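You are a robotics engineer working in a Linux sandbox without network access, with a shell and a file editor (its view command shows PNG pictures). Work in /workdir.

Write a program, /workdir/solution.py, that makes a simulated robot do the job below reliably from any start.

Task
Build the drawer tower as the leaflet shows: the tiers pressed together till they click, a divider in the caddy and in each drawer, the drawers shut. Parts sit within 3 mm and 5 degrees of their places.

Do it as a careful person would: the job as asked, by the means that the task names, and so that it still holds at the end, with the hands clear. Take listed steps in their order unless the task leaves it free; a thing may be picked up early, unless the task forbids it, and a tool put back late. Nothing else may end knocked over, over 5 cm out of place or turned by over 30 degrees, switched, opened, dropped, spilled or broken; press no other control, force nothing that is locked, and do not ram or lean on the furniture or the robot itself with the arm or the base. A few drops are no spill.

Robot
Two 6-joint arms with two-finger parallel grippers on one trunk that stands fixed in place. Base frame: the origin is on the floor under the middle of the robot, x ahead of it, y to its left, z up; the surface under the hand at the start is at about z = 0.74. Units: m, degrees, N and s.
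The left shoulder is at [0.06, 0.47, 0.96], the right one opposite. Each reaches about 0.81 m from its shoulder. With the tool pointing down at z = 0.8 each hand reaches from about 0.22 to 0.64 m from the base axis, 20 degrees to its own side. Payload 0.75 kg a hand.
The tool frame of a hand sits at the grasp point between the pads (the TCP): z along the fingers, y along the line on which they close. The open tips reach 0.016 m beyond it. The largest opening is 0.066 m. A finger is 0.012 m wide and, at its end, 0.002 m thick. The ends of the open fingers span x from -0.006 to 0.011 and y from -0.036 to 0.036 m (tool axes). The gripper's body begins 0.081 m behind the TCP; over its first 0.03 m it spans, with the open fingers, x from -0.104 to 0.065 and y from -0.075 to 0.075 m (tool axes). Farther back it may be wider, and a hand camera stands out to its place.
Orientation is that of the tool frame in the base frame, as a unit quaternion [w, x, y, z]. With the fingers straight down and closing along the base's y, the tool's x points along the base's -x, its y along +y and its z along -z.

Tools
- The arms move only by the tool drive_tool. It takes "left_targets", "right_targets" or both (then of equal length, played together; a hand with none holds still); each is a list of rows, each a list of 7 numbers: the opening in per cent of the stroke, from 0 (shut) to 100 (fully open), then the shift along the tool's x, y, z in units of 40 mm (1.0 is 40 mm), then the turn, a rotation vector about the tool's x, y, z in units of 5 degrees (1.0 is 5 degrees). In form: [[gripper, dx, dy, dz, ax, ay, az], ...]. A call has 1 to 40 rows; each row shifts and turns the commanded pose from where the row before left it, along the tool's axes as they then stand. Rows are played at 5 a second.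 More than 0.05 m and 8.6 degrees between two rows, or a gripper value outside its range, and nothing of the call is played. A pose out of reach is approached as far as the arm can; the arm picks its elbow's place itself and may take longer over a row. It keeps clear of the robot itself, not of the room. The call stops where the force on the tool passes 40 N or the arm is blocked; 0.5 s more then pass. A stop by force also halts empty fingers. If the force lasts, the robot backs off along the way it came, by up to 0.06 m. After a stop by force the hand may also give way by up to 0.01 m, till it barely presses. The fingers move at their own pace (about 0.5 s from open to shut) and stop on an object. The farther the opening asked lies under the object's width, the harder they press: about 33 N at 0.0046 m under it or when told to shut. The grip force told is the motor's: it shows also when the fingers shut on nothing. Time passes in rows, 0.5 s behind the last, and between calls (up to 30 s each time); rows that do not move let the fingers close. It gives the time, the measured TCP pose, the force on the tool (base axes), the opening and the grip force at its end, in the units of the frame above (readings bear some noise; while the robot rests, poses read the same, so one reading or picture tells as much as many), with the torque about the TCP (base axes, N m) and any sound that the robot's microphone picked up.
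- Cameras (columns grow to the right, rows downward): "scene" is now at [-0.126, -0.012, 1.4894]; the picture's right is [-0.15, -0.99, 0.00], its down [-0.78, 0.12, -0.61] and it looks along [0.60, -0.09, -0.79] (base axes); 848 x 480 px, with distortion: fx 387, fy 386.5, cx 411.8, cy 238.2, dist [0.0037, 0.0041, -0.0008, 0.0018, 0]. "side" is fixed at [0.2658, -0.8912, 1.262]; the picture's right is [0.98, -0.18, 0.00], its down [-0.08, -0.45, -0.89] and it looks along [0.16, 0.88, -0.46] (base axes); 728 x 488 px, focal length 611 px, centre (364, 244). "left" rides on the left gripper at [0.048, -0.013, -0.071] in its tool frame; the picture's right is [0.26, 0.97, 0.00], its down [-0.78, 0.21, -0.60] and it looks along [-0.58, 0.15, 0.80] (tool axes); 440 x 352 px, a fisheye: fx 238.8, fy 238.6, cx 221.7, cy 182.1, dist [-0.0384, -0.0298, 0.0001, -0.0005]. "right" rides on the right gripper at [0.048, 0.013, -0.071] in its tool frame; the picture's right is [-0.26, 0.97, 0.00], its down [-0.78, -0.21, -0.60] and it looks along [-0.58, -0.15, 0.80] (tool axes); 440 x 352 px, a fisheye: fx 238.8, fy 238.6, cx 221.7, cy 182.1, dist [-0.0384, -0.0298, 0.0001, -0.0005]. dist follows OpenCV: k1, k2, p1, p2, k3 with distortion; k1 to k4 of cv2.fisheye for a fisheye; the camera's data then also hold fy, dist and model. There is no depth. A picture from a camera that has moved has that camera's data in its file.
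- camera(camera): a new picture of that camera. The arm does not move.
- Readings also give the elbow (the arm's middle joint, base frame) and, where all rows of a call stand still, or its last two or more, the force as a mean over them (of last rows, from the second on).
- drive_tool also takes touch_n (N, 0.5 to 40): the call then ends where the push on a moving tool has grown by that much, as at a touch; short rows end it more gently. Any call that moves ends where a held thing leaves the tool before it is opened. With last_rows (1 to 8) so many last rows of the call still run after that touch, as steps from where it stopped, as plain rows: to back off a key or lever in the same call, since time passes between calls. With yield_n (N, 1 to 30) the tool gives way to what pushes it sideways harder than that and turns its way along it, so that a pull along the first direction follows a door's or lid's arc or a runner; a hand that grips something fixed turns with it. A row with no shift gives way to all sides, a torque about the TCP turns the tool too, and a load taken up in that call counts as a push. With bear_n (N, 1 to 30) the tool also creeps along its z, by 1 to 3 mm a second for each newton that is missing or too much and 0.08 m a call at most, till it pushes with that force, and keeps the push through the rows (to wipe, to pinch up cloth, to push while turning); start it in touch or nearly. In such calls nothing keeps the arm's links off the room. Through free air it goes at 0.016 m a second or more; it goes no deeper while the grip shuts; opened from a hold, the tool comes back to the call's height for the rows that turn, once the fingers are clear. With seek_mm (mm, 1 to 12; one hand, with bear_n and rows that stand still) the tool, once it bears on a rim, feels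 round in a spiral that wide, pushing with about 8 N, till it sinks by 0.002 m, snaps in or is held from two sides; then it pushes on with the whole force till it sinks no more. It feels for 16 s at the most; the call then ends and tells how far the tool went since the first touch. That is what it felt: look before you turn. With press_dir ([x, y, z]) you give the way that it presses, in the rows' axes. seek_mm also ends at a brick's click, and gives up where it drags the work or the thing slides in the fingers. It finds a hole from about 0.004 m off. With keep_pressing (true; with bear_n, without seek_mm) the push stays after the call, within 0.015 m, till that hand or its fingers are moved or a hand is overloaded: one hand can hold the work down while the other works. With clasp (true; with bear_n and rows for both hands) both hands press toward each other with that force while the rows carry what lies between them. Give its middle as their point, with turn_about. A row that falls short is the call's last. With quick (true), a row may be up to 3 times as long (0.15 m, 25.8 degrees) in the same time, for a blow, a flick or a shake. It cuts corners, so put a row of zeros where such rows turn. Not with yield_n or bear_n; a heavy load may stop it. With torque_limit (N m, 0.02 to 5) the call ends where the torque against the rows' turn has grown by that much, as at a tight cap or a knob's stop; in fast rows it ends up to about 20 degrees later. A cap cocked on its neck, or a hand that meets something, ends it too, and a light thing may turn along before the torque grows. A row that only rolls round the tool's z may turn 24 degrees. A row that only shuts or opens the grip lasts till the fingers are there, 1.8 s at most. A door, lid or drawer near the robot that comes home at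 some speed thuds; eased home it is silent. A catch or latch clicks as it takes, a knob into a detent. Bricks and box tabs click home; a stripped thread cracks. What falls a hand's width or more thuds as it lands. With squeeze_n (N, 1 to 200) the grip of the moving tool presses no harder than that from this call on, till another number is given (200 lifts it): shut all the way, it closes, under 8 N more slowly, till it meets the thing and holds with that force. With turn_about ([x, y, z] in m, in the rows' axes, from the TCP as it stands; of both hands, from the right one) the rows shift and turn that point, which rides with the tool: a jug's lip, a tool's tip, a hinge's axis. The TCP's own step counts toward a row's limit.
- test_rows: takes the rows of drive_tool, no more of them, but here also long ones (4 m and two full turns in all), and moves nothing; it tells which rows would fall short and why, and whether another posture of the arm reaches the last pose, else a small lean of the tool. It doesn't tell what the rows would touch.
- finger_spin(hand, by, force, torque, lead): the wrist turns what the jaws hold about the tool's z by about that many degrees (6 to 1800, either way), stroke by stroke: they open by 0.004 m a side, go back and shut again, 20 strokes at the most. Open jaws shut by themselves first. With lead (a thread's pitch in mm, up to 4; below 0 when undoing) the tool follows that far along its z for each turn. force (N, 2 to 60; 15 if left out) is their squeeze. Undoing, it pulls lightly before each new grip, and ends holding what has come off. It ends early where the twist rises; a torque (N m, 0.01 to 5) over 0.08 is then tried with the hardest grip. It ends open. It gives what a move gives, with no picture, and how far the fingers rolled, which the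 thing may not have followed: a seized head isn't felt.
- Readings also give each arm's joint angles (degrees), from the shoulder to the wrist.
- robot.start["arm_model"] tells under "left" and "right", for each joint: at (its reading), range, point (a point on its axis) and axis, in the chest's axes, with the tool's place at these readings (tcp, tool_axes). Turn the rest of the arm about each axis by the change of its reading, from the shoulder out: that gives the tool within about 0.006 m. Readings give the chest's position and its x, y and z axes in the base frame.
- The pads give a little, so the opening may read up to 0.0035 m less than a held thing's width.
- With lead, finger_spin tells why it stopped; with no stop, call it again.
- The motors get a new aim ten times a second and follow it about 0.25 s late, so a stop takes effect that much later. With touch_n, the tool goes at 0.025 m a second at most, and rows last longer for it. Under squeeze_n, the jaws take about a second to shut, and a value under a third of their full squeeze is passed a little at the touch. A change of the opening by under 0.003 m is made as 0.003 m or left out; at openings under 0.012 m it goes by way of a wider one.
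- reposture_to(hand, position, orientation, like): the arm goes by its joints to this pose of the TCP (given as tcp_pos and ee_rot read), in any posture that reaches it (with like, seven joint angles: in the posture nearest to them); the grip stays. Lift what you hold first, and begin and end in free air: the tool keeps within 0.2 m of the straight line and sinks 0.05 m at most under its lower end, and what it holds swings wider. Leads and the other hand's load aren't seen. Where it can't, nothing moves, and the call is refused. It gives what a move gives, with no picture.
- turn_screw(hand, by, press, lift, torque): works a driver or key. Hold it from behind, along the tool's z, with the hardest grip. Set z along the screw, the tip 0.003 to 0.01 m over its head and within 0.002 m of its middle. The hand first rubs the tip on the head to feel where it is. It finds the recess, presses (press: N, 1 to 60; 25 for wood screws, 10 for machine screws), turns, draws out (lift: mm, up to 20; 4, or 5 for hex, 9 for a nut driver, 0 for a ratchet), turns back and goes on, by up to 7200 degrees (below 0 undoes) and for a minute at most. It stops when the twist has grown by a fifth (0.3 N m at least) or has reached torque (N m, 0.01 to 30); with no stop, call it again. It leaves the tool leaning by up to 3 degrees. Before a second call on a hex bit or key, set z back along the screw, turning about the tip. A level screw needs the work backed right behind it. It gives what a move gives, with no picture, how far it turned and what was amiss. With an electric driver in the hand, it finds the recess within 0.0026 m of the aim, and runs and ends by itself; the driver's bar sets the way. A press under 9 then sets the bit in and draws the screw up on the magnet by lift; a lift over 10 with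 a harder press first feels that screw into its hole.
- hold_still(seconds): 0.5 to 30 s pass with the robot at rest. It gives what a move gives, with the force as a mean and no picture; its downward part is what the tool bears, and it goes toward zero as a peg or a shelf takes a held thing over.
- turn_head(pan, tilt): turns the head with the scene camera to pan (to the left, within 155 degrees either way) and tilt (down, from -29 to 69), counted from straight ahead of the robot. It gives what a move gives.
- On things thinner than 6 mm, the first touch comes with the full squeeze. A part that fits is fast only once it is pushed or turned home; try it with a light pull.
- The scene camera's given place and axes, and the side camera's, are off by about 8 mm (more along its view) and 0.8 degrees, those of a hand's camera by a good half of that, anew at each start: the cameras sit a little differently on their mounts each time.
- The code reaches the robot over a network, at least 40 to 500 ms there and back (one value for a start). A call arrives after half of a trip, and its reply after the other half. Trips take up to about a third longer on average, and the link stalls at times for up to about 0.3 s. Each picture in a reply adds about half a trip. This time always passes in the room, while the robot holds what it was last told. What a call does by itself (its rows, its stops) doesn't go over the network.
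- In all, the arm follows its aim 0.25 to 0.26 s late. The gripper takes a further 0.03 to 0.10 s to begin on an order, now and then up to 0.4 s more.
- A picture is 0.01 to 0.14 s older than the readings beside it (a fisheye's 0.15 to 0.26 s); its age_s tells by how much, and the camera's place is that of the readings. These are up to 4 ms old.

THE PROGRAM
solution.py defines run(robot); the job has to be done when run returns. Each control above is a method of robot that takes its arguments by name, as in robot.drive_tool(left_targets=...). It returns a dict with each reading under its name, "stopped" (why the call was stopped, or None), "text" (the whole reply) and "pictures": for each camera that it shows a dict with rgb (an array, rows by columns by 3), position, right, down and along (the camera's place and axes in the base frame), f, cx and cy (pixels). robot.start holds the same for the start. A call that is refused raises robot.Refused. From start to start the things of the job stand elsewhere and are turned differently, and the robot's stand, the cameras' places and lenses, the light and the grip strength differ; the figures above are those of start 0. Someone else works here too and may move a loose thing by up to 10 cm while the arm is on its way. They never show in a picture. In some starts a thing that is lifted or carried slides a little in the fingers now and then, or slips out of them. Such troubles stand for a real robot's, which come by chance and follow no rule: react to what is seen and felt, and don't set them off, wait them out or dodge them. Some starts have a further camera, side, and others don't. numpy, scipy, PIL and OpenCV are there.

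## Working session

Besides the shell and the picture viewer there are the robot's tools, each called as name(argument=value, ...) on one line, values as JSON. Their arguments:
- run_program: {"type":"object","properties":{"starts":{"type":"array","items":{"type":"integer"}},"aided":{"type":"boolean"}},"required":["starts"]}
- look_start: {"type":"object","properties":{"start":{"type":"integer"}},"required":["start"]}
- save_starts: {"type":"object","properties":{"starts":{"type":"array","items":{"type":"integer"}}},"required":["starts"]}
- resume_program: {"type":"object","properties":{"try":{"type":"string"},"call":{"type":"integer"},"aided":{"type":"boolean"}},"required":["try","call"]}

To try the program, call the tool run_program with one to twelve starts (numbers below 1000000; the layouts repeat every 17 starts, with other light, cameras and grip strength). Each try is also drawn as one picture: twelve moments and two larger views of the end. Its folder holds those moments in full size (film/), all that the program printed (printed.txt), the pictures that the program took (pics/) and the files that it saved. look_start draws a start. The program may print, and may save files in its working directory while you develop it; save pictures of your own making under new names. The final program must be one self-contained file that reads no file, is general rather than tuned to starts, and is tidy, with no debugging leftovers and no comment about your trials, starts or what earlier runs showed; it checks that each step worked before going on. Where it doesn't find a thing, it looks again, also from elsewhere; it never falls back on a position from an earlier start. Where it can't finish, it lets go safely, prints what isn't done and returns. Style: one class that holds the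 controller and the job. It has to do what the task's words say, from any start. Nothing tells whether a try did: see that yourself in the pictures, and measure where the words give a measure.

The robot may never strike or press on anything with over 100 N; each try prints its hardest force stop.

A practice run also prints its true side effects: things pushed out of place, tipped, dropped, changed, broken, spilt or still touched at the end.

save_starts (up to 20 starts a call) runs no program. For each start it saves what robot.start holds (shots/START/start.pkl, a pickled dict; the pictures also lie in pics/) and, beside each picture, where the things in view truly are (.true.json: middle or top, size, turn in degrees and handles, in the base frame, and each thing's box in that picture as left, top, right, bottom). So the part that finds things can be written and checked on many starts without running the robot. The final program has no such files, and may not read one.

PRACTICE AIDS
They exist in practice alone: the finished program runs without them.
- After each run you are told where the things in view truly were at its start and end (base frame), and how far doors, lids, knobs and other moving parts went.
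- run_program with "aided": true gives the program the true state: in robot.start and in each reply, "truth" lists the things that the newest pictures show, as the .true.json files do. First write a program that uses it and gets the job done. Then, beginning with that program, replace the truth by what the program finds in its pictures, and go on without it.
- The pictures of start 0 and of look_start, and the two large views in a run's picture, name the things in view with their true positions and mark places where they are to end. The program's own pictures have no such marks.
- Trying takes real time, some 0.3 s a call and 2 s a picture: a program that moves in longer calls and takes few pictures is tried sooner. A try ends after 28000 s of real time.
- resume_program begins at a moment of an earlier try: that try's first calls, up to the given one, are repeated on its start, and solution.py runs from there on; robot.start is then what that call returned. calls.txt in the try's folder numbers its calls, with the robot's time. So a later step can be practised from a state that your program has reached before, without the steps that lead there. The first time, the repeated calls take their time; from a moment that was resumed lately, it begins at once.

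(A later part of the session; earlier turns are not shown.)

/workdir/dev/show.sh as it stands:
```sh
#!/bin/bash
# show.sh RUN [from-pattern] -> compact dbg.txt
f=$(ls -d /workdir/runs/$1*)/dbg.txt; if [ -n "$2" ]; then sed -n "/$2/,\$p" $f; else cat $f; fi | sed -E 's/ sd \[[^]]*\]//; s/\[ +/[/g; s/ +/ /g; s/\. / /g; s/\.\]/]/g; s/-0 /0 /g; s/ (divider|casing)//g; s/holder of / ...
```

```bash
cd /workdir && cat dev/src/6_job.py
```

```text
    # ------------------------------------------------------------ the leaflet's steps

    def find_parts(self):
        """Calibrates the hands' cameras, and finds the board and all parts."""
        for hand in HANDS:
            if not self.calibrate(hand, prepare(self.robot.start['pictures'][hand])):
                self.calibrate(hand, self.snap(hand))
        self.robot.turn_head(pan=0, tilt=50)
        for pic in self.overviews():
            if 'board' not in self.nodes:
                self.add('board', None, find_board(pic, self.place(pic.camera)), spread([30, 30, 1.5], [0.1, 0.1, 3]))
                self.assume('board', pic.camera, self.place('board', pic.camera), spread([5, 5, 1e3], [1e3, 1e3, 1]))
            self.survey(pic)
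            missing = [sort for sort, count in PARTS.items() if len(self.parts(sort)) < count]
            if not missing:
                break
        else:
            raise RuntimeError(f'a {missing[0]} is nowhere to be found')
        for name in sorted(self.loose(), key=lambda name: -abs(self.centre(name)[1])):
            if not self.nodes[name].sure or self.nodes[name].lead < CLEAR_LEAD:
                self.inspect(name)

    def blockers(self, site, prints):
        """The things on the tower's site and in the drawers' lane, but for one drawer that can be the first in."""
        on_site, in_lane = ([name for name, points in prints.items() if self.within(points, site, *zone)]
                            for zone in (SITE, LANE))
        spare = [name for name in in_lane if self.nodes[name].sort == 'drawer' and name not in on_site][:1]
        return [name for name in dict.fromkeys(on_site + in_lane) if name not in spare]

    def choose_site(self):
        """A place for the tower that both arms reach well, its front to the left, with little to clear away."""
        prints = self.footprints(set(self.parts()) - {BASE})
        sites = []
        for x, y, a in itertools.product(np.arange(0.27, 0.47, 0.015), np.arange(-0.12, 0.121, 0.015), range(150, 211, 10)):
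            T = self.level(x, y, a * DEG, PLUG)
            if self.on_board(T, 0.075):
                blockers = self.blockers(T, prints)
                if all(self.nodes[self.root(name)].sort != 'holder' for name in blockers):
                    reach = sum((max(0, np.linalg.norm((x, y) - SHOULDER[hand][:2]) - 0.53) / 0.04)**2 for hand in HANDS)
                    sites.append((len(blockers) + reach + ((a - 180) / 25)**2, T))
        if not sites:
            raise RuntimeError('there is no place for the tower')
        return min(sites, key=lambda site: site[0])[1]

    def clear_site(self):
        for name in self.blockers(self.site, self.footprints(set(self.loose()) - {BASE})):
            hand, use = ('left', shift(0, -OUT, FLOOR)) if 'drawer' in name else ('right', shift(z=2 * TIER))
            self.relocate(name, self.grips_for(name, [self.site @ use], (hand,)), (SITE, LANE))

    def found_tower(self):
        """Stands the lowest casing where both arms can work on it."""
        if self.site is None:
            self.site = self.choose_site()
        for name in filter(None, map(self.held, HANDS)):
            self.set_down(name)
        self.clear_site()
        self.fetch(BASE, [self.site])
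        self.put(BASE, self.site)

    def drawer_in(self, casing):
        return self.held(casing, 'drawer') or self.held(casing, 'shut drawer')

    def add_drawer(self, casing):
        if not self.drawer_in(casing):
            self.fit_drawer(casing)
        self.shut(casing)

    def add_divider(self, tier):
        box = self.drawer_in(tier) or tier
        if not self.held(box):
            self.fit_divider(box)
        if box != tier:
            self.shut(tier)

    def add_tier(self, name, lower):
        if self.nodes[name].parent != lower:
            self.clicks = 0
            self.stack(name, lower)
        if not self.clicks:
            self.press(name)

    def fit_drawer(self, casing):
        """Slides a drawer into a casing, most of the way."""
        name = self.held('left', 'drawer')
        if name is None:
            for other in filter(None, map(self.held, HANDS)):
                self.set_down(other)
            self.clear_site()
            prints = self.footprints(self.loose('drawer'))
            name = min(prints, key=lambda n: (not self.within(prints[n], self.site, *LANE),
                                              np.linalg.norm(self.centre(n) - self.site[:3, 3])))
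        entry, deep = shift(0, -OUT, FLOOR + 1.7 * MM), shift(0, -AJAR, FLOOR + 0.5 * MM)
        poses = [shift(0, -8 * MM, 22 * MM) @ entry, entry, deep, shift(z=50 * MM) @ deep]
        self.fetch(name, [self.place(casing) @ T for T in (entry, deep)], ('left',))
        tolerance = spread([0.7, 2, 0.9], [0.7, 0.8, 0.5])
        self.bring(name, casing, poses, (0, -0.07, 0.025), -90, 0.165)
        for _ in range(4):
            self.align(name, casing, shift(y=-8 * MM) @ entry, spread([1, 2, 1.2], 1))
            self.align(name, casing, entry, tolerance)
            self.settle(name, self.place(casing) @ entry, tolerance)
            self.glide(name, self.place(casing) @ shift(y=19 * MM) @ entry, 3 * MM)
            self.touched(name, casing)
            if self.observe(name, casing)[1, 3] > 13 * MM - OUT:
                break
            self.glide(name, self.place(casing) @ entry, 5 * MM)
        else:
            raise RuntimeError(f'the {name} does not go into the {casing}')
        for T in (shift(y=-40 * MM) @ deep, deep):
            self.glide(name, self.place(casing) @ T, 4 * MM)
            self.touched(name, casing)
            depth = self.observe(name, casing)[1, 3]
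        if depth < -AJAR - 8 * MM:
            raise RuntimeError(f'the {name} sticks in the {casing}')
        self.release(name, casing, FLOOR)

    def shut(self, casing):
        """Shuts a drawer by pinching its front to the casing's crossbar, which leaves the tower where it is."""
        name = self.drawer_in(casing)
        choices = [Record(hand=hand, hold=shift(x * MM, -57.8 * MM, 29 * MM) @ turn('z', flip * DEG) @ turn('y', lean * DEG)
                          @ DOWN @ pose(p=-TIP), cost=(lean / 30)**2 + (hand == 'right'))
                   for hand, x, flip, lean in itertools.product(HANDS, (-19, 19), (0, 180), (0, -15, 15, -30, 30))]
        reached = [(c.cost + 0.3 * np.linalg.norm(q - self.arms[c.hand].q), c) for c in choices
                   for q in [self.posture(c.hand, self.place(casing) @ c.hold)] if leeway(q) > 5 * DEG]
        if not reached:
            raise RuntimeError(f'the front of the {name} is out of reach')
        choice = min(reached, key=lambda pair: pair[0])[1]
        hand, ajar = choice.hand, np.clip(self.place(name, casing)[1, 3], -40 * MM, 0)
        over = self.place(casing) @ shift(y=ajar / 2) @ choice.hold
        self.park(OTHER[hand])
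        self.arms[hand].grip = min(STROKE, 32 * MM - ajar)
        self.travel(hand, self.posture(hand, over @ shift(z=-40 * MM)))
        self.glide(hand, over)
        self.glide(hand, self.place(casing) @ choice.hold, 3 * MM, grip=26 * MM)
        self.settle(hand, self.place(casing) @ choice.hold, spread([3, 1, 2.5], [2, 2, 1]))
        opening = self.set_grip(hand, 0, 5)[f'{hand}_opening']
        self.set_grip(hand, RELEASE_OPEN + 4 * MM)
        self.withdraw(hand)
        self.loosen(BASE, self.sliding(BASE, 1.5, 1.5))
        if opening > 7 * MM:
            raise RuntimeError(f'the {name} does not shut')
        self.add(name, casing, shift(0, -1 * MM, FLOOR), spread(0.2, 0.15), 'shut drawer')

    def fit_divider(self, box):
        """Lowers a divider into the slots of a drawer or the caddy."""
        sort = 'yellow divider' if box == 'caddy' else 'purple divider'
        y, ribs_top, rim = SLOT[self.nodes[box].sort]
        ways = [[shift(0, y, z) @ turn('z', flip) for z in (rim + 18 * MM, ribs_top + 5 * MM, FLOOR)] for flip in (0, np.pi)]
        name = self.held('left', sort) or self.held('right', sort)
        if name is None:
            name = min(self.loose(sort), key=lambda name: self.centre(name)[0])
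            self.pick(name, [grip for way in ways for grip in self.grips_for(name, [self.place(box) @ T for T in way])])
        hand = self.nodes[name].parent

        def handiness(way):
            q = self.posture(hand, self.place(box) @ way[-1] @ self.place(hand, name))
            return min(leeway(q), 10 * DEG) - 0.02 * abs(q[5])

        poses = max(ways, key=handiness)
        _, hover, seat = poses
        self.bring(name, box, poses, (0, y, ribs_top), -90 if hand == 'left' else 90, 0.165, True)
        tolerance = spread([0.7, 0.5, 1.5], [1, 1, 0.5])
        for x, y in ((0, 0), (0, 0), (1, 1), (-1, -1), (1, -1), (-1, 1)):
            self.align(name, box, shift(x * MM, y * MM, rim - ribs_top) @ hover, tolerance, True)
            self.align(name, box, shift(x * MM, y * MM) @ hover, tolerance, True)
            self.creep(name, self.place(box) @ shift(x * MM, y * MM, -2.5 * MM) @ hover, tolerance)
            self.glide(name, shift(z=-9 * MM) @ self.place(name), 3 * MM)
            self.touched(name, box)
            ends = apply(self.observe(name, box, True), [[-0.04, 0, 0], [0.04, 0, 0]])
            if ends[:, 2].max() < ribs_top - 2.5 * MM:
                break
            self.glide(name, shift(z=rim - ribs_top + 22 * MM) @ self.place(name))
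            self.touched(name, box)
            self.observe(name, box, True)
        else:
            raise RuntimeError(f'the {name} does not go into its slots')
        self.glide(name, self.place(box) @ shift(z=-2 * MM) @ seat, 3 * MM)
        self.release(name, box, FLOOR)
        self.add(name, box, seat, spread(0.2, 0.15), sort)
        self.loosen(BASE, self.sliding(BASE, 2, 2))
        self.expect(OTHER[hand], box)

    def stack(self, name, lower):
        """Sets a casing or the caddy on the tier below."""
        seat, tolerance = shift(z=TIER), spread([0.7, 0.7, 1.5], [0.8, 0.8, 0.5])
        hover = shift(z=PLUG + 5 * MM) @ seat
        poses = [shift(z=28 * MM) @ hover, hover, seat]
        self.fetch(name, [self.place(lower) @ seat], ('right',))
        self.bring(name, lower, poses, (0, 0, TIER + 35 * MM), 90, 0.19)
        self.align(name, lower, shift(z=14 * MM) @ hover, spread([1.2, 1.2, 2], 1))
        self.align(name, lower, hover, tolerance)
        self.creep(name, self.place(lower) @ shift(z=-3 * MM) @ hover, tolerance)
        self.glide(name, shift(z=-11 * MM) @ self.place(name), 3 * MM)
        self.touched(name, lower)
        if (abs(gap(seat, self.observe(name, lower))) > spread([3, 3, 4.5], [3.5, 3.5, 3])).any():
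            raise RuntimeError(f'the {name} sits on the rim of the {lower}')
        self.release(name, lower, TIER)
        self.add(name, lower, seat, spread(0.3, 0.2), name)
        self.loosen(BASE, self.sliding(BASE, 2, 2))
        self.expect('left', lower)

    def press(self, name):
        """Presses on the middle of a tier's floor with shut fingers till it clicks."""
        T, hand = self.place(name), 'right'
        arm, away = self.arms[hand], np.arctan2(*(T[:2, 3] - SHOULDER[hand][:2])[::-1])
        for lean in (0, 10, 20, 30):
            tool = pose(p=apply(T, [0, -0.012 * (name == 'caddy'), FLOOR])) @ turn('z', away) @ turn('y', -lean * DEG) @ DOWN @ pose(p=-TIP)
            if self.posture(hand, tool)[2] > 50 * DEG:
                break
        self.park(OTHER[hand])
        arm.grip = 0
        self.travel(hand, self.posture(hand, shift(z=80 * MM) @ tool))
        self.glide(hand, shift(z=15 * MM) @ tool)
        self.creep(hand, shift(z=4 * MM) @ tool, spread([2, 2, 2.1], 3))
        free = self.glide(hand, tool, 3 * MM)[f'{hand}_force'][2]
        _, places, axes = chain(hand, arm.q)
        per_newton = np.cross(axes, apply(tool, TIP) - places) @ [0, 0, -1] / STIFFNESS
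        asked, felt = 0, free
        while not self.clicks and felt < 33 and asked < 45:
            more = np.clip((34 - felt) / 2, 2, 5)
            reply = self.drive(hand, [arm.q + per_newton * more] * 2)
            asked, felt = asked + more, reply[f'{hand}_force'][2]
        print('>>> press', free, asked, reply[f'{hand}_force'], gap(tool, self.place(hand)) / spread(1, 1))
        self.drive(hand, [arm.q - per_newton * asked * k / 6 for k in range(1, 7)])
        self.glide(hand, shift(z=80 * MM) @ self.place(hand))
        self.resync(hand)
        self.loosen(BASE, self.sliding(BASE, 3, 2))
        if not self.clicks:
            raise RuntimeError(f'the {name} does not click')

    def get_clear(self):
        """Takes both hands out of any contact, and looks at what they hold."""
        for hand, arm in self.arms.items():
            self.resync(hand)
            name = self.held(hand)
            if self.clearance(self.spheres(hand, arm.q, arm.opening), self.obstacles()) < 12 * MM:
                if name is None:
                    self.set_grip(hand, max(arm.grip, RELEASE_OPEN))
                    self.withdraw(hand)
                    continue
                x, y, _ = self.place(name, BASE)[:3, 3]
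                if self.nodes[name].sort == 'drawer' and abs(x) < 20 * MM and -OUT - 8 * MM < y < 0:
                    self.glide(name, self.place(name) @ shift(y=-OUT - 8 * MM - y), 5 * MM)
                self.glide(hand, shift(z=60 * MM) @ self.place(hand))
            if name:
                self.loosen(name, self.sliding(name, 5, 8))
                self.measure(self.snap(hand), name)

    def attempt(self, step, *arguments):
        """Does a step, after a trouble anew from how things then stand. Gives whether it is done."""
        for again in range(TRIES):
            try:
                if again:
                    self.get_clear()
                if self.done:
                    self.review()
                step(*arguments)
                return True
            except (RuntimeError, self.robot.Refused) as trouble:
                print(f'Trouble: {trouble}.')
                self.troubles += 1
                if self.site is not None and self.nodes[BASE].parent == 'board':
                    self.nodes[BASE].sure = False
        return False

    def build(self):
        steps = [('finding the parts', self.find_parts), ('setting up the white casing', self.found_tower)]
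        for lower, upper in zip(TIERS, TIERS[1:]):
            steps += [(f'the drawer in the {lower}', self.add_drawer, lower),
                      (f'the divider in the {lower}', self.add_divider, lower),
                      (f'the {upper} on the {lower}', self.add_tier, upper, lower)]
        steps += [('the divider in the caddy', self.add_divider, TIERS[-1]), ('the last look', self.park)]
        while self.done < len(steps) and self.attempt(*steps[self.done][1:]):
            self.done += 1
        if self.done < len(steps):
            print('Not done: ' + ', '.join(step[0] for step in steps[self.done:]) + '.')


def run(robot):
    TowerBuilder(robot).build()
```

```bash
cd /workdir && cat dev/debug.py && cat dev/resume.sh dev/build.sh dev/sub.py dev/sum.sh && ls runs | tail -5 && ls dev
```

```text
# ======== debugging layer (dev only)
import pickle, time, traceback, os, builtins
RESUME = None
OUTF = open('dbg.txt', 'w')
def print(*a, **k):
    builtins.print(*a, file=OUTF, flush=True)
    if str(a[0]).startswith(('Trouble', 'Not done')): builtins.print(LOG.calls, str(a[0])[:110])
np.set_printoptions(precision=2, suppress=True, linewidth=200)
KNAME = {id(k): n for n, k in KINDS.items()}
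LOG = Record(pics=[], fits=[], calls=0, tag='', truth=None, moves=[], drives=[], t=0)
_locate, _prepare = locate, prepare
def show6(s): return np.round(s / spread(1, 1), 1)
def prepare(data):
    pic = _prepare(data); pic.index = len(LOG.pics); LOG.pics.append((dict(data), LOG.truth)); return pic
def locate(pic, group, others, guesses, covariance):
    t = time.process_time(); fit = _locate(pic, group, others, guesses, covariance)
    LOG.fits.append(dict(pic=pic.index, group=[(KNAME[id(k)], T) for k, T in group], others=[(KNAME[id(k)], T) for k, T in others],
                         guesses=guesses, cov=covariance, T=fit and fit.T, score=fit and fit.score, size=fit and fit.size, tag=LOG.tag, secs=time.process_time() - t))
    return fit
class Spy:
    def __init__(s, robot): s._r = robot; s.start = robot.start; s.Refused = robot.Refused; LOG.truth = robot.start.get('truth')
    def __getattr__(s, name):
        def call(**k):
            r = getattr(s._r, name)(**k); LOG.calls += 1
            if name == 'camera': LOG.truth = r.get('truth')
            else:
                LOG.t = r.get('t'); LOG.moves.append((LOG.calls, name, k, {a: b for a, b in r.items() if a not in ('pictures', 'truth')}))
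                odd = [l for l in r['text'].split('\n') if l and not l.startswith(('left_', 'right_', 't:', 'chest', 'head pan', 'left joints allow', 'right joints allow', 'stops so far'))]
                if odd: print('   !!', LOG.calls, odd)
            return r
        return call
class Debug(TowerBuilder):
    def truth_error(s, name):
        node = s.nodes[name]; sort = node.sort
        if sort == 'holder': name = s.family(name)[-1]; node = s.nodes[name]; sort = node.sort
        if not LOG.truth or sort == 'holder': return ''
        things = LOG.truth['things'] if isinstance(LOG.truth, dict) else LOG.truth
        if isinstance(things, dict): things = [t for v in things.values() for t in (v['things'] if isinstance(v, dict) else v)]
        c = apply(s.place(name), {'drawer': [0, -.0118, .02], 'shut drawer': [0, -.0118, .02], 'caddy': [0, 0, .0285]}.get(sort, (node.kind.low + node.kind.high) / 2))
        near = [t for t in things if all(w in t['name'] for w in sort.replace('shut', '').split())]
        if not near: return ''
        t = min(near, key=lambda t: np.linalg.norm(c - t['centre'])); m = 180 if 'divider' in sort else 360
        s.terr = (c - t['centre']) * 1e3
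        return f"T {np.round((c - t['centre']) * 1e3, 1)} {(heading(s.place(name)) / DEG - t['yaw'] + m / 2) % m - m / 2:.1f} {np.arccos(min(1, s.place(name)[2, 2])) / DEG:.1f}/{t['tilt']}"
    def measure(s, pic, name, *a, **k):
        LOG.tag = name; n = len(LOG.fits); before = s.place(name, pic.camera); sd = np.sqrt(np.diag(s.doubt(name, pic.camera)))
        s.surprise = 0; ok = super().measure(pic, name, *a, **k)
        print(f"  c{LOG.calls} p{pic.index} f{n} {pic.camera[:5]} {name}: {'ok' if ok else 'NO'}", ' '.join(f"{f['score'] or 0:.2f}/{f['size'] or 0:.0f}" for f in LOG.fits[n:]),
              f's{s.surprise:.0f}', show6(gap(before, s.place(name, pic.camera))), 'sd', show6(sd), s.truth_error(name))
        return ok
    def orient(s, pic, name):
        before = s.nodes[name].lead; T = s.nodes[name].T; super().orient(pic, name)
        if s.nodes[name].lead != before: print(f"  lead {name} {s.nodes[name].lead:.2f}", 'flipped' * bool(abs(T - s.nodes[name].T).max() > 1))
    def drive(s, hand, path, *a, **k):
        arm = s.arms[hand]; before = arm.q, arm.way, arm.aim
        r = super().drive(hand, path, *a, **k)
        LOG.drives.append((LOG.calls, hand, *before, np.array(path), arm.q, arm.way, arm.aim)); return r
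    def observe(s, name, target, *a):
        T = super().observe(name, target, *a); e = []
        for n in (name, target if target in TIERS else s.nodes[target].parent):
            s.terr = None; s.truth_error(n); e.append(s.terr)
        print(f'> c{LOG.calls} rel', show6(gap(pose(), T @ (turn('z', np.pi) if T[0, 0] < 0 else pose()))), 'off', None if e[0] is None or e[1] is None else np.round((e[0] - e[1]) @ s.place(target)[:3, :3], 1))
        return T
    def checkpoint(s, tag):
        print(f'== {tag}: call {LOG.calls} t {LOG.t}')
        state = {k: v for k, v in s.__dict__.items() if k != 'robot' and not callable(v)}
        pickle.dump(state, open(f'state_{LOG.calls}.pkl', 'wb'))
    def restore(s, path):
        s.__dict__.update(pickle.load(open(path, 'rb')))
        for n in s.nodes.values(): n.kind = KINDS.get(n.sort)
def traced_method(name):
    def method(s, *a, **k):
        if name == 'attempt': s.checkpoint(f'{a[0].__name__} {list(a[1:])}')
        else: print(f'- c{LOG.calls} {name}', [x for x in a if isinstance(x, str)])
        return getattr(TowerBuilder, name)(s, *a, **k)
    method.__name__ = name
    return method
STEPS = ('attempt', 'fit_drawer', 'fit_divider', 'stack', 'shut', 'press', 'get_clear', 'find', 'set_down')
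for _n in STEPS + ('inspect', 'pick', 'put', 'relocate', 'align', 'release', 'recover'):
    if hasattr(TowerBuilder, _n) and _n not in Debug.__dict__: setattr(Debug, _n, traced_method(_n))
def run(robot):
    t = time.process_time()
    if RESUME:
        b = Debug.__new__(Debug); b.robot = Spy(robot); b.restore(RESUME); LOG.calls = int(RESUME.split('_')[-1][:-4])
    else: b = Debug(Spy(robot))
    try: experiment(b)
    except Exception: print(traceback.format_exc()[-700:]); builtins.print(traceback.format_exc().splitlines()[-1])
    b.checkpoint('end'); print('cpu', time.process_time() - t, 'pics', len(LOG.pics))
    pickle.dump(LOG.__dict__, open('log.pkl', 'wb'))
def experiment(b): b.build()
#!/bin/bash
# resume.sh RUN CALL [extra python line]  -> debug build that restores that checkpoint
cd /workdir; echo "RESUME = '$(ls -d /workdir/runs/$1*)/state_$2.pkl'" > tmp/exp.py; echo -e "$3" >> tmp/exp.py; dev/build.sh dbg tmp/exp.py
#!/bin/bash
# build.sh            -> clean solution ; build.sh dbg [experiment.py] -> with debug layer
cd /workdir; cat dev/src/*.py > tmp/core.py
if [ -z "$1" ]; then cp tmp/core.py solution.py; else cat tmp/core.py dev/debug.py $2 > solution.py; fi
python -m py_compile solution.py && rm -rf __pycache__
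def sub(p,*pairs):
    p='/workdir/dev/'+(p if p.startswith('debug') else 'src/'+p); s=open(p).read()
    for a,b in pairs:
        assert a in s,(p,a); s=s.replace(a,b)
    open(p,'w').write(s)
def between(p,a,b,new):
    p='/workdir/dev/src/'+p; s=open(p).read(); i=s.index(a); j=s.index(b,i) if b else len(s)
    open(p,'w').write(s[:i]+new+s[j:])
#!/bin/bash
# sum.sh RUN [from] -> only the notable lines
/workdir/dev/show.sh $1 "$2" | grep -E '^(==|>|Trouble|Not done|[A-Za-z]*Error|cpu)|NO |!!| s([3-9][0-9]|[0-9]{3,}) '
025_start11
026_start11
027_start11
028_start11
029_start11
base.py
build.sh
debug.py
dry.py
e1.py
e2.py
e3.py
e4.py
e5.py
f1.py
f2.py
f3.py
fake.py
g1.py
g2.py
g3.py
j1.py
j2.py
models.py
mont.py
moves.py
ov.py
plan.py
resume.sh
shape.py
show.sh
slack.py
src
sub.py
sum.sh
tagmont.py
vis.py
```

```bash
cd /workdir && cat dev/plan.py; ls tmp/*.py; tail -45 solution.py
```

```text
"""Runs the job on a kinematic fake with perfect sight, on the saved layouts."""
import sys,json;sys.path.insert(0,'/workdir/dev')
from fake import *
from solution import *
import builtins,solution;print=builtins.print;solution.print=lambda *a:'>>>' in a[0] or print(*a)
class Sim(TowerBuilder):
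    def find_parts(s):
        th=json.load(open(f'/workdir/shots/{s.i}/pics/000_scene.true.json'))['things']
        for c in('left','right','side'):
            try:th+=[t for t in json.load(open(f'/workdir/shots/{s.i}/pics/000_{c}.true.json'))['things'] if not any(t['centre']==u['centre'] for u in th)]
            except FileNotFoundError:pass
        b=[t for t in th if 'board' in t['name']][0];s.add('board',None,shift(*b['centre'][:2],.753)@turn('z',b['yaw']*DEG),spread(1,.1))
        for t in th:
            sort=[k for k in PARTS if all(w in t['name'] for w in k.split()) and 'leaflet' not in t['name']]
            if not sort:continue
            sort=sort[0];name=s.new_name(sort);T=inv(s.place('board'))@shift(*t['centre'][:2],.753-KINDS[sort].low[2])@turn('z',t['yaw']*DEG)@shift(y=.011*(sort=='drawer'))
            if 'divider' in sort:s.add('holder of '+name,'board',T,spread(1,1),'holder');s.add(name,'holder of '+name,pose(),spread(1,1),sort)
            else:s.add(name,'board',T,spread(1,1),sort)
        s.park()
    def snap(s,c):return None
    def measure(s,*a,**k):return 1
    def check_grips(s,*a):pass
    def set_grip(s,hand,o,*a,**k):r=super().set_grip(hand,o,*a,**k);r[hand+'_opening']=max(r[hand+'_opening'],.002);return r
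    def press(s,name):
        try:super().press(name)
        except RuntimeError as x:
            if 'click' not in str(x):raise
    def inspect(s,name):s.nodes[name].sure=True;return True
    def approach(s,name,w):
        c=super().approach(name,w);z=c.take[:3,2];h=c.hold[:3,2];q=s.arms[c.hand].q
        s.notes.append(f"{name.split()[0][:3]}:{c.hand[0]}{np.arccos(-h[2])/DEG:.0f}"+(f"c{np.arccos(min(1,z@h))/DEG:.0f}" if z@h<.999 else ''));return c
    def watch(s,hand,target,az,el,d,coming=()):
        super().watch(hand,target,az,el,d,coming);v=target-s.place(hand+' camera')[:3,3];r=np.linalg.norm(v)
        s.notes.append(f"[{(np.arctan2(v[1],v[0])/DEG-az/DEG+180)%360-180:.0f},{-np.arcsin(v[2]/r)/DEG:.0f},{r*100:.0f}]")
    def found_tower(s):
        super().found_tower();T=s.place(BASE);s.notes.append(f"SITE {T[0,3]:.2f} {T[1,3]:.2f} {heading(T)/DEG%360:.0f};")
for i in map(int,sys.argv[1:]):
    b=Sim(R(i));b.i=i;b.notes=[];t=time.time()
    try:b.build();e=f'done {b.done} troubles {b.troubles}'
    except RuntimeError as x:e=f'FAIL {x}'
    print(i,' '.join(b.notes),e,f'{time.time()-t:.0f}s',flush=True)
tmp/cl.py
tmp/col.py
tmp/core.py
tmp/dbgroute.py
tmp/dv.py
tmp/exp.py
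tmp/far.py
tmp/far2.py
tmp/far3.py
tmp/far_exp.py
tmp/flip.py
tmp/fric.py
tmp/l11.py
tmp/l12.py
tmp/n.py
tmp/s1.py
tmp/t1.py
tmp/x1.py
        pickle.dump(state, open(f'state_{LOG.calls}.pkl', 'wb'))
    def restore(s, path):
        s.__dict__.update(pickle.load(open(path, 'rb')))
        for n in s.nodes.values(): n.kind = KINDS.get(n.sort)
def traced_method(name):
    def method(s, *a, **k):
        if name == 'attempt': s.checkpoint(f'{a[0].__name__} {list(a[1:])}')
        else: print(f'- c{LOG.calls} {name}', [x for x in a if isinstance(x, str)])
        return getattr(TowerBuilder, name)(s, *a, **k)
    method.__name__ = name
    return method
STEPS = ('attempt', 'fit_drawer', 'fit_divider', 'stack', 'shut', 'press', 'get_clear', 'find', 'set_down')
for _n in STEPS + ('inspect', 'pick', 'put', 'relocate', 'align', 'release', 'recover'):
    if hasattr(TowerBuilder, _n) and _n not in Debug.__dict__: setattr(Debug, _n, traced_method(_n))
def run(robot):
    t = time.process_time()
    if RESUME:
        b = Debug.__new__(Debug); b.robot = Spy(robot); b.restore(RESUME); LOG.calls = int(RESUME.split('_')[-1][:-4])
    else: b = Debug(Spy(robot))
    try: experiment(b)
    except Exception: print(traceback.format_exc()[-700:]); builtins.print(traceback.format_exc().splitlines()[-1])
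    b.checkpoint('end'); print('cpu', time.process_time() - t, 'pics', len(LOG.pics))
    pickle.dump(LOG.__dict__, open('log.pkl', 'wb'))
def experiment(b): b.build()
RESUME = '/workdir/runs/020_start11/state_36.pkl'
def tr(b,T0):
    b.snap('left'); t=LOG.truth
    things=t['things'] if isinstance(t,dict) and 'things' in t else t
    if isinstance(things,dict): things=[x for v in things.values() for x in (v['things'] if isinstance(v,dict) else v)]
    x=max((x for x in things if 'purple' in x['name']),key=lambda x:x['centre'][0])
    return np.round((np.array(x['centre'])-[.658,.092,.767])@T0[:3,:3]*1e3,1),x['tilt'],x['yaw'],x['foot_top_z']
def rd(b,r,tag,T0):
    T=b.place('left'); p=apply(T,TIP); arm=b.arms['left']
    print(tag, 'tip', np.round(apply(inv(T0),p)*1e3,1), 'F',r['left_force'],'open',r['left_opening'],r['left_finger_force'], *tr(b,T0))

def experiment(b):
    name,choice,hand=b.x.name,b.x.choice,'left'; T0=b.place(name); arm=b.arms[hand]
    rd(b,b.set_grip(hand,0,squeeze_n=5),'shut',T0)
    start=b.place(hand)
    for k in range(8):
        r=b.glide(hand,pose(p=T0[:3,:3]@[13*MM,0,0])@b.place(hand),4*MM)
        rd(b,r,'slide',T0)
        if r['left_opening']<.0035: break
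    rd(b,b.set_grip(hand,0,squeeze_n=200),'firm',T0)
    rd(b,b.glide(hand, shift(z=25 * MM) @ b.place(hand) @ shift(z=-10 * MM)),'away',T0)
```

```bash
cd /workdir && cat runs/029*/dbg.txt | cut -c1-200; cat tmp/far_exp.py | head -50; cat dev/fake.py
```

```text
shut tip [-1.7 -0.2 21.9] F [-13.5, 8.0, 7.6] open 0.0095 5.0 [-0.8 -1.2  0. ] 1 -102.0 [0.753, 0.782]
slide tip [-1.5  1.5 22.2] F [19.3, -11.6, -5.2] open 0.0088 3.5 [-1.  -0.2 -0. ] 4 -102.0 [0.753, 0.782]
slide tip [13.8  1.2 24.5] F [17.2, -10.4, -4.8] open 0.0078 4.5 [ 7.3 -0.5  0. ] 0 -103.0 [0.753, 0.782]
slide tip [23.6  1.5 24.9] F [16.3, -10.1, -3.4] open 0.0075 3.5 [16.5 -0.7  0. ] 0 -103.0 [0.753, 0.782]
slide tip [38.9  1.9 25.4] F [16.2, -8.6, -3.5] open 0.0078 4.9 [31.8 -0.5  1. ] 0 -103.0 [0.753, 0.782]
slide tip [50.   1.1 25.3] F [11.4, -7.6, -4.6] open 0.0078 4.4 [40.  -0.9  0. ] 0 -103.0 [0.753, 0.782]
slide tip [63.7  0.3 25.5] F [13.6, -7.0, -5.9] open 0.0075 4.3 [55.7 -2.7  1. ] 0 -105.0 [0.753, 0.782]
slide tip [72.3  1.7 27.5] F [11.8, -6.7, -3.0] open 0.0061 3.2 [ 66.8 -11.6   2. ] 39 -104.0 [0.754, 0.784]
slide tip [95.4 -0.6 26.5] F [16.1, -7.0, -4.7] open 0.0024 6.9 [ 74.8 -11.    1. ] 38 -105.0 [0.754, 0.783]
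firm tip [95.5 -0.4 26.2] F [13.7, -6.4, -5.2] open 0.0017 32.8 [ 74.8 -11.    1. ] 38 -105.0 [0.753, 0.783]
away tip [105.9   6.2  51.1] F [17.1, -5.4, -8.9] open 0.0017 32.9 [85.7 -4.6 26. ] 37 -104.0 [0.778, 0.807]
== end: call 58 t 131.9
cpu 0.33433659 pics 11
def rd(b,r,tag,T0):
    T=b.place('left'); p=apply(T,TIP)
    print(tag, 'tip', np.round(apply(inv(T0),p)*1e3,1), 'F',r['left_force'],'open',r['left_opening'],r['left_finger_force'])
def prep(b):
    b.site=b.choose_site()
    name=max(b.loose('purple divider'),key=lambda n:b.centre(n)[0])
    ways=[[shift(0,0,2*TIER+z)@turn('z',f) for z in (.06,.036,.005)] for f in (0,np.pi)]
    wanted=[g for way in ways for g in b.grips_for(name,[b.site@T for T in way])]
    choice=b.approach(name,wanted)
    hand, goal = choice.hand, b.place(name) @ choice.take
    b.glide(hand, goal @ shift(z=-26 * MM), grip=PINCH_OPEN)
    b.glide(hand, goal @ shift(z=-7 * MM))
    b.creep(hand, goal, spread([2, 1.5, 2.01], 2))
    b.x=Record(name=name,choice=choice,goal=goal)
    print('take',show6(gap(pose(),choice.take)),'toolz',choice.take[:3,2], 'err',show6(gap(goal,b.place(hand))),b.arms[hand].q/DEG)
    b.checkpoint('ready')
def lift(b,squeeze,out):
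    name,choice,hand=b.x.name,b.x.choice,'left'; T0=b.place(name)
    rd(b,b.set_grip(hand,0,squeeze_n=squeeze),'shut',T0)
    d=T0[:3,2]+out*np.sign(choice.take[1,2])*T0[:3,1]
    for k in range(7):
        rd(b,b.glide(hand,pose(p=d*3*MM)@b.place(hand),4*MM),'up',T0)
    rd(b,b.glide(hand, shift(z=25 * MM) @ b.place(hand) @ shift(z=-10 * MM), squeeze_n=200),'away',T0)
    b.snap('left')
def experiment(b):
    global PINCH_OPEN; PINCH_OPEN=20*MM
    prep(b); lift(b,6,.35)
"""Kinematic fake robot: only the start's pictures; used to catch errors offline."""
import sys,pickle,os,numpy as np
sys.path.insert(0,'/workdir');os.chdir('/workdir/tmp')
import solution as S
class R:
    Refused=ValueError
    def __init__(s,i):
        s.start=pickle.load(open(f'/workdir/shots/{i}/start.pkl','rb'));s.r=dict(s.start);s.r['stopped']=None;s.r['text']=''
        s.T={h:S.chain(h,S.TowerBuilder.read_joints(s.start,h))[0] for h in S.HANDS};s.q={h:S.joints(h,s.T[h]) for h in S.HANDS}
    def drive_tool(s,**k):
        for h in S.HANDS:
            for row in k.get(h+'_targets',[]):
                d=np.array(row[1:])*S.spread(40,5);assert np.linalg.norm(d[:3])<.05 and np.linalg.norm(d[3:])<8.6*S.DEG and 0<=row[0]<=100,row
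                s.T[h]=S.nudge(s.T[h],d);a=S.joints(h,s.T[h])-S.SAG;s.q[h]=np.clip(s.q[h],a-S.SLACK,a+S.SLACK);s.r[h+'_opening']=row[0]/100*.066
            T=S.chain(h,s.q[h])[0];q=S.Rotation.from_matrix(T[:3,:3]).as_quat();s.r[h+'_tcp_pos']=T[:3,3];s.r[h+'_ee_rot']=q[[3,0,1,2]]
        return dict(s.r)
    def camera(s,camera):return s.start
    def turn_head(s,**k):return dict(s.r)
    def hold_still(s,**k):return dict(s.r)
if __name__=='__main__':S.run(R(sys.argv[1]))
```

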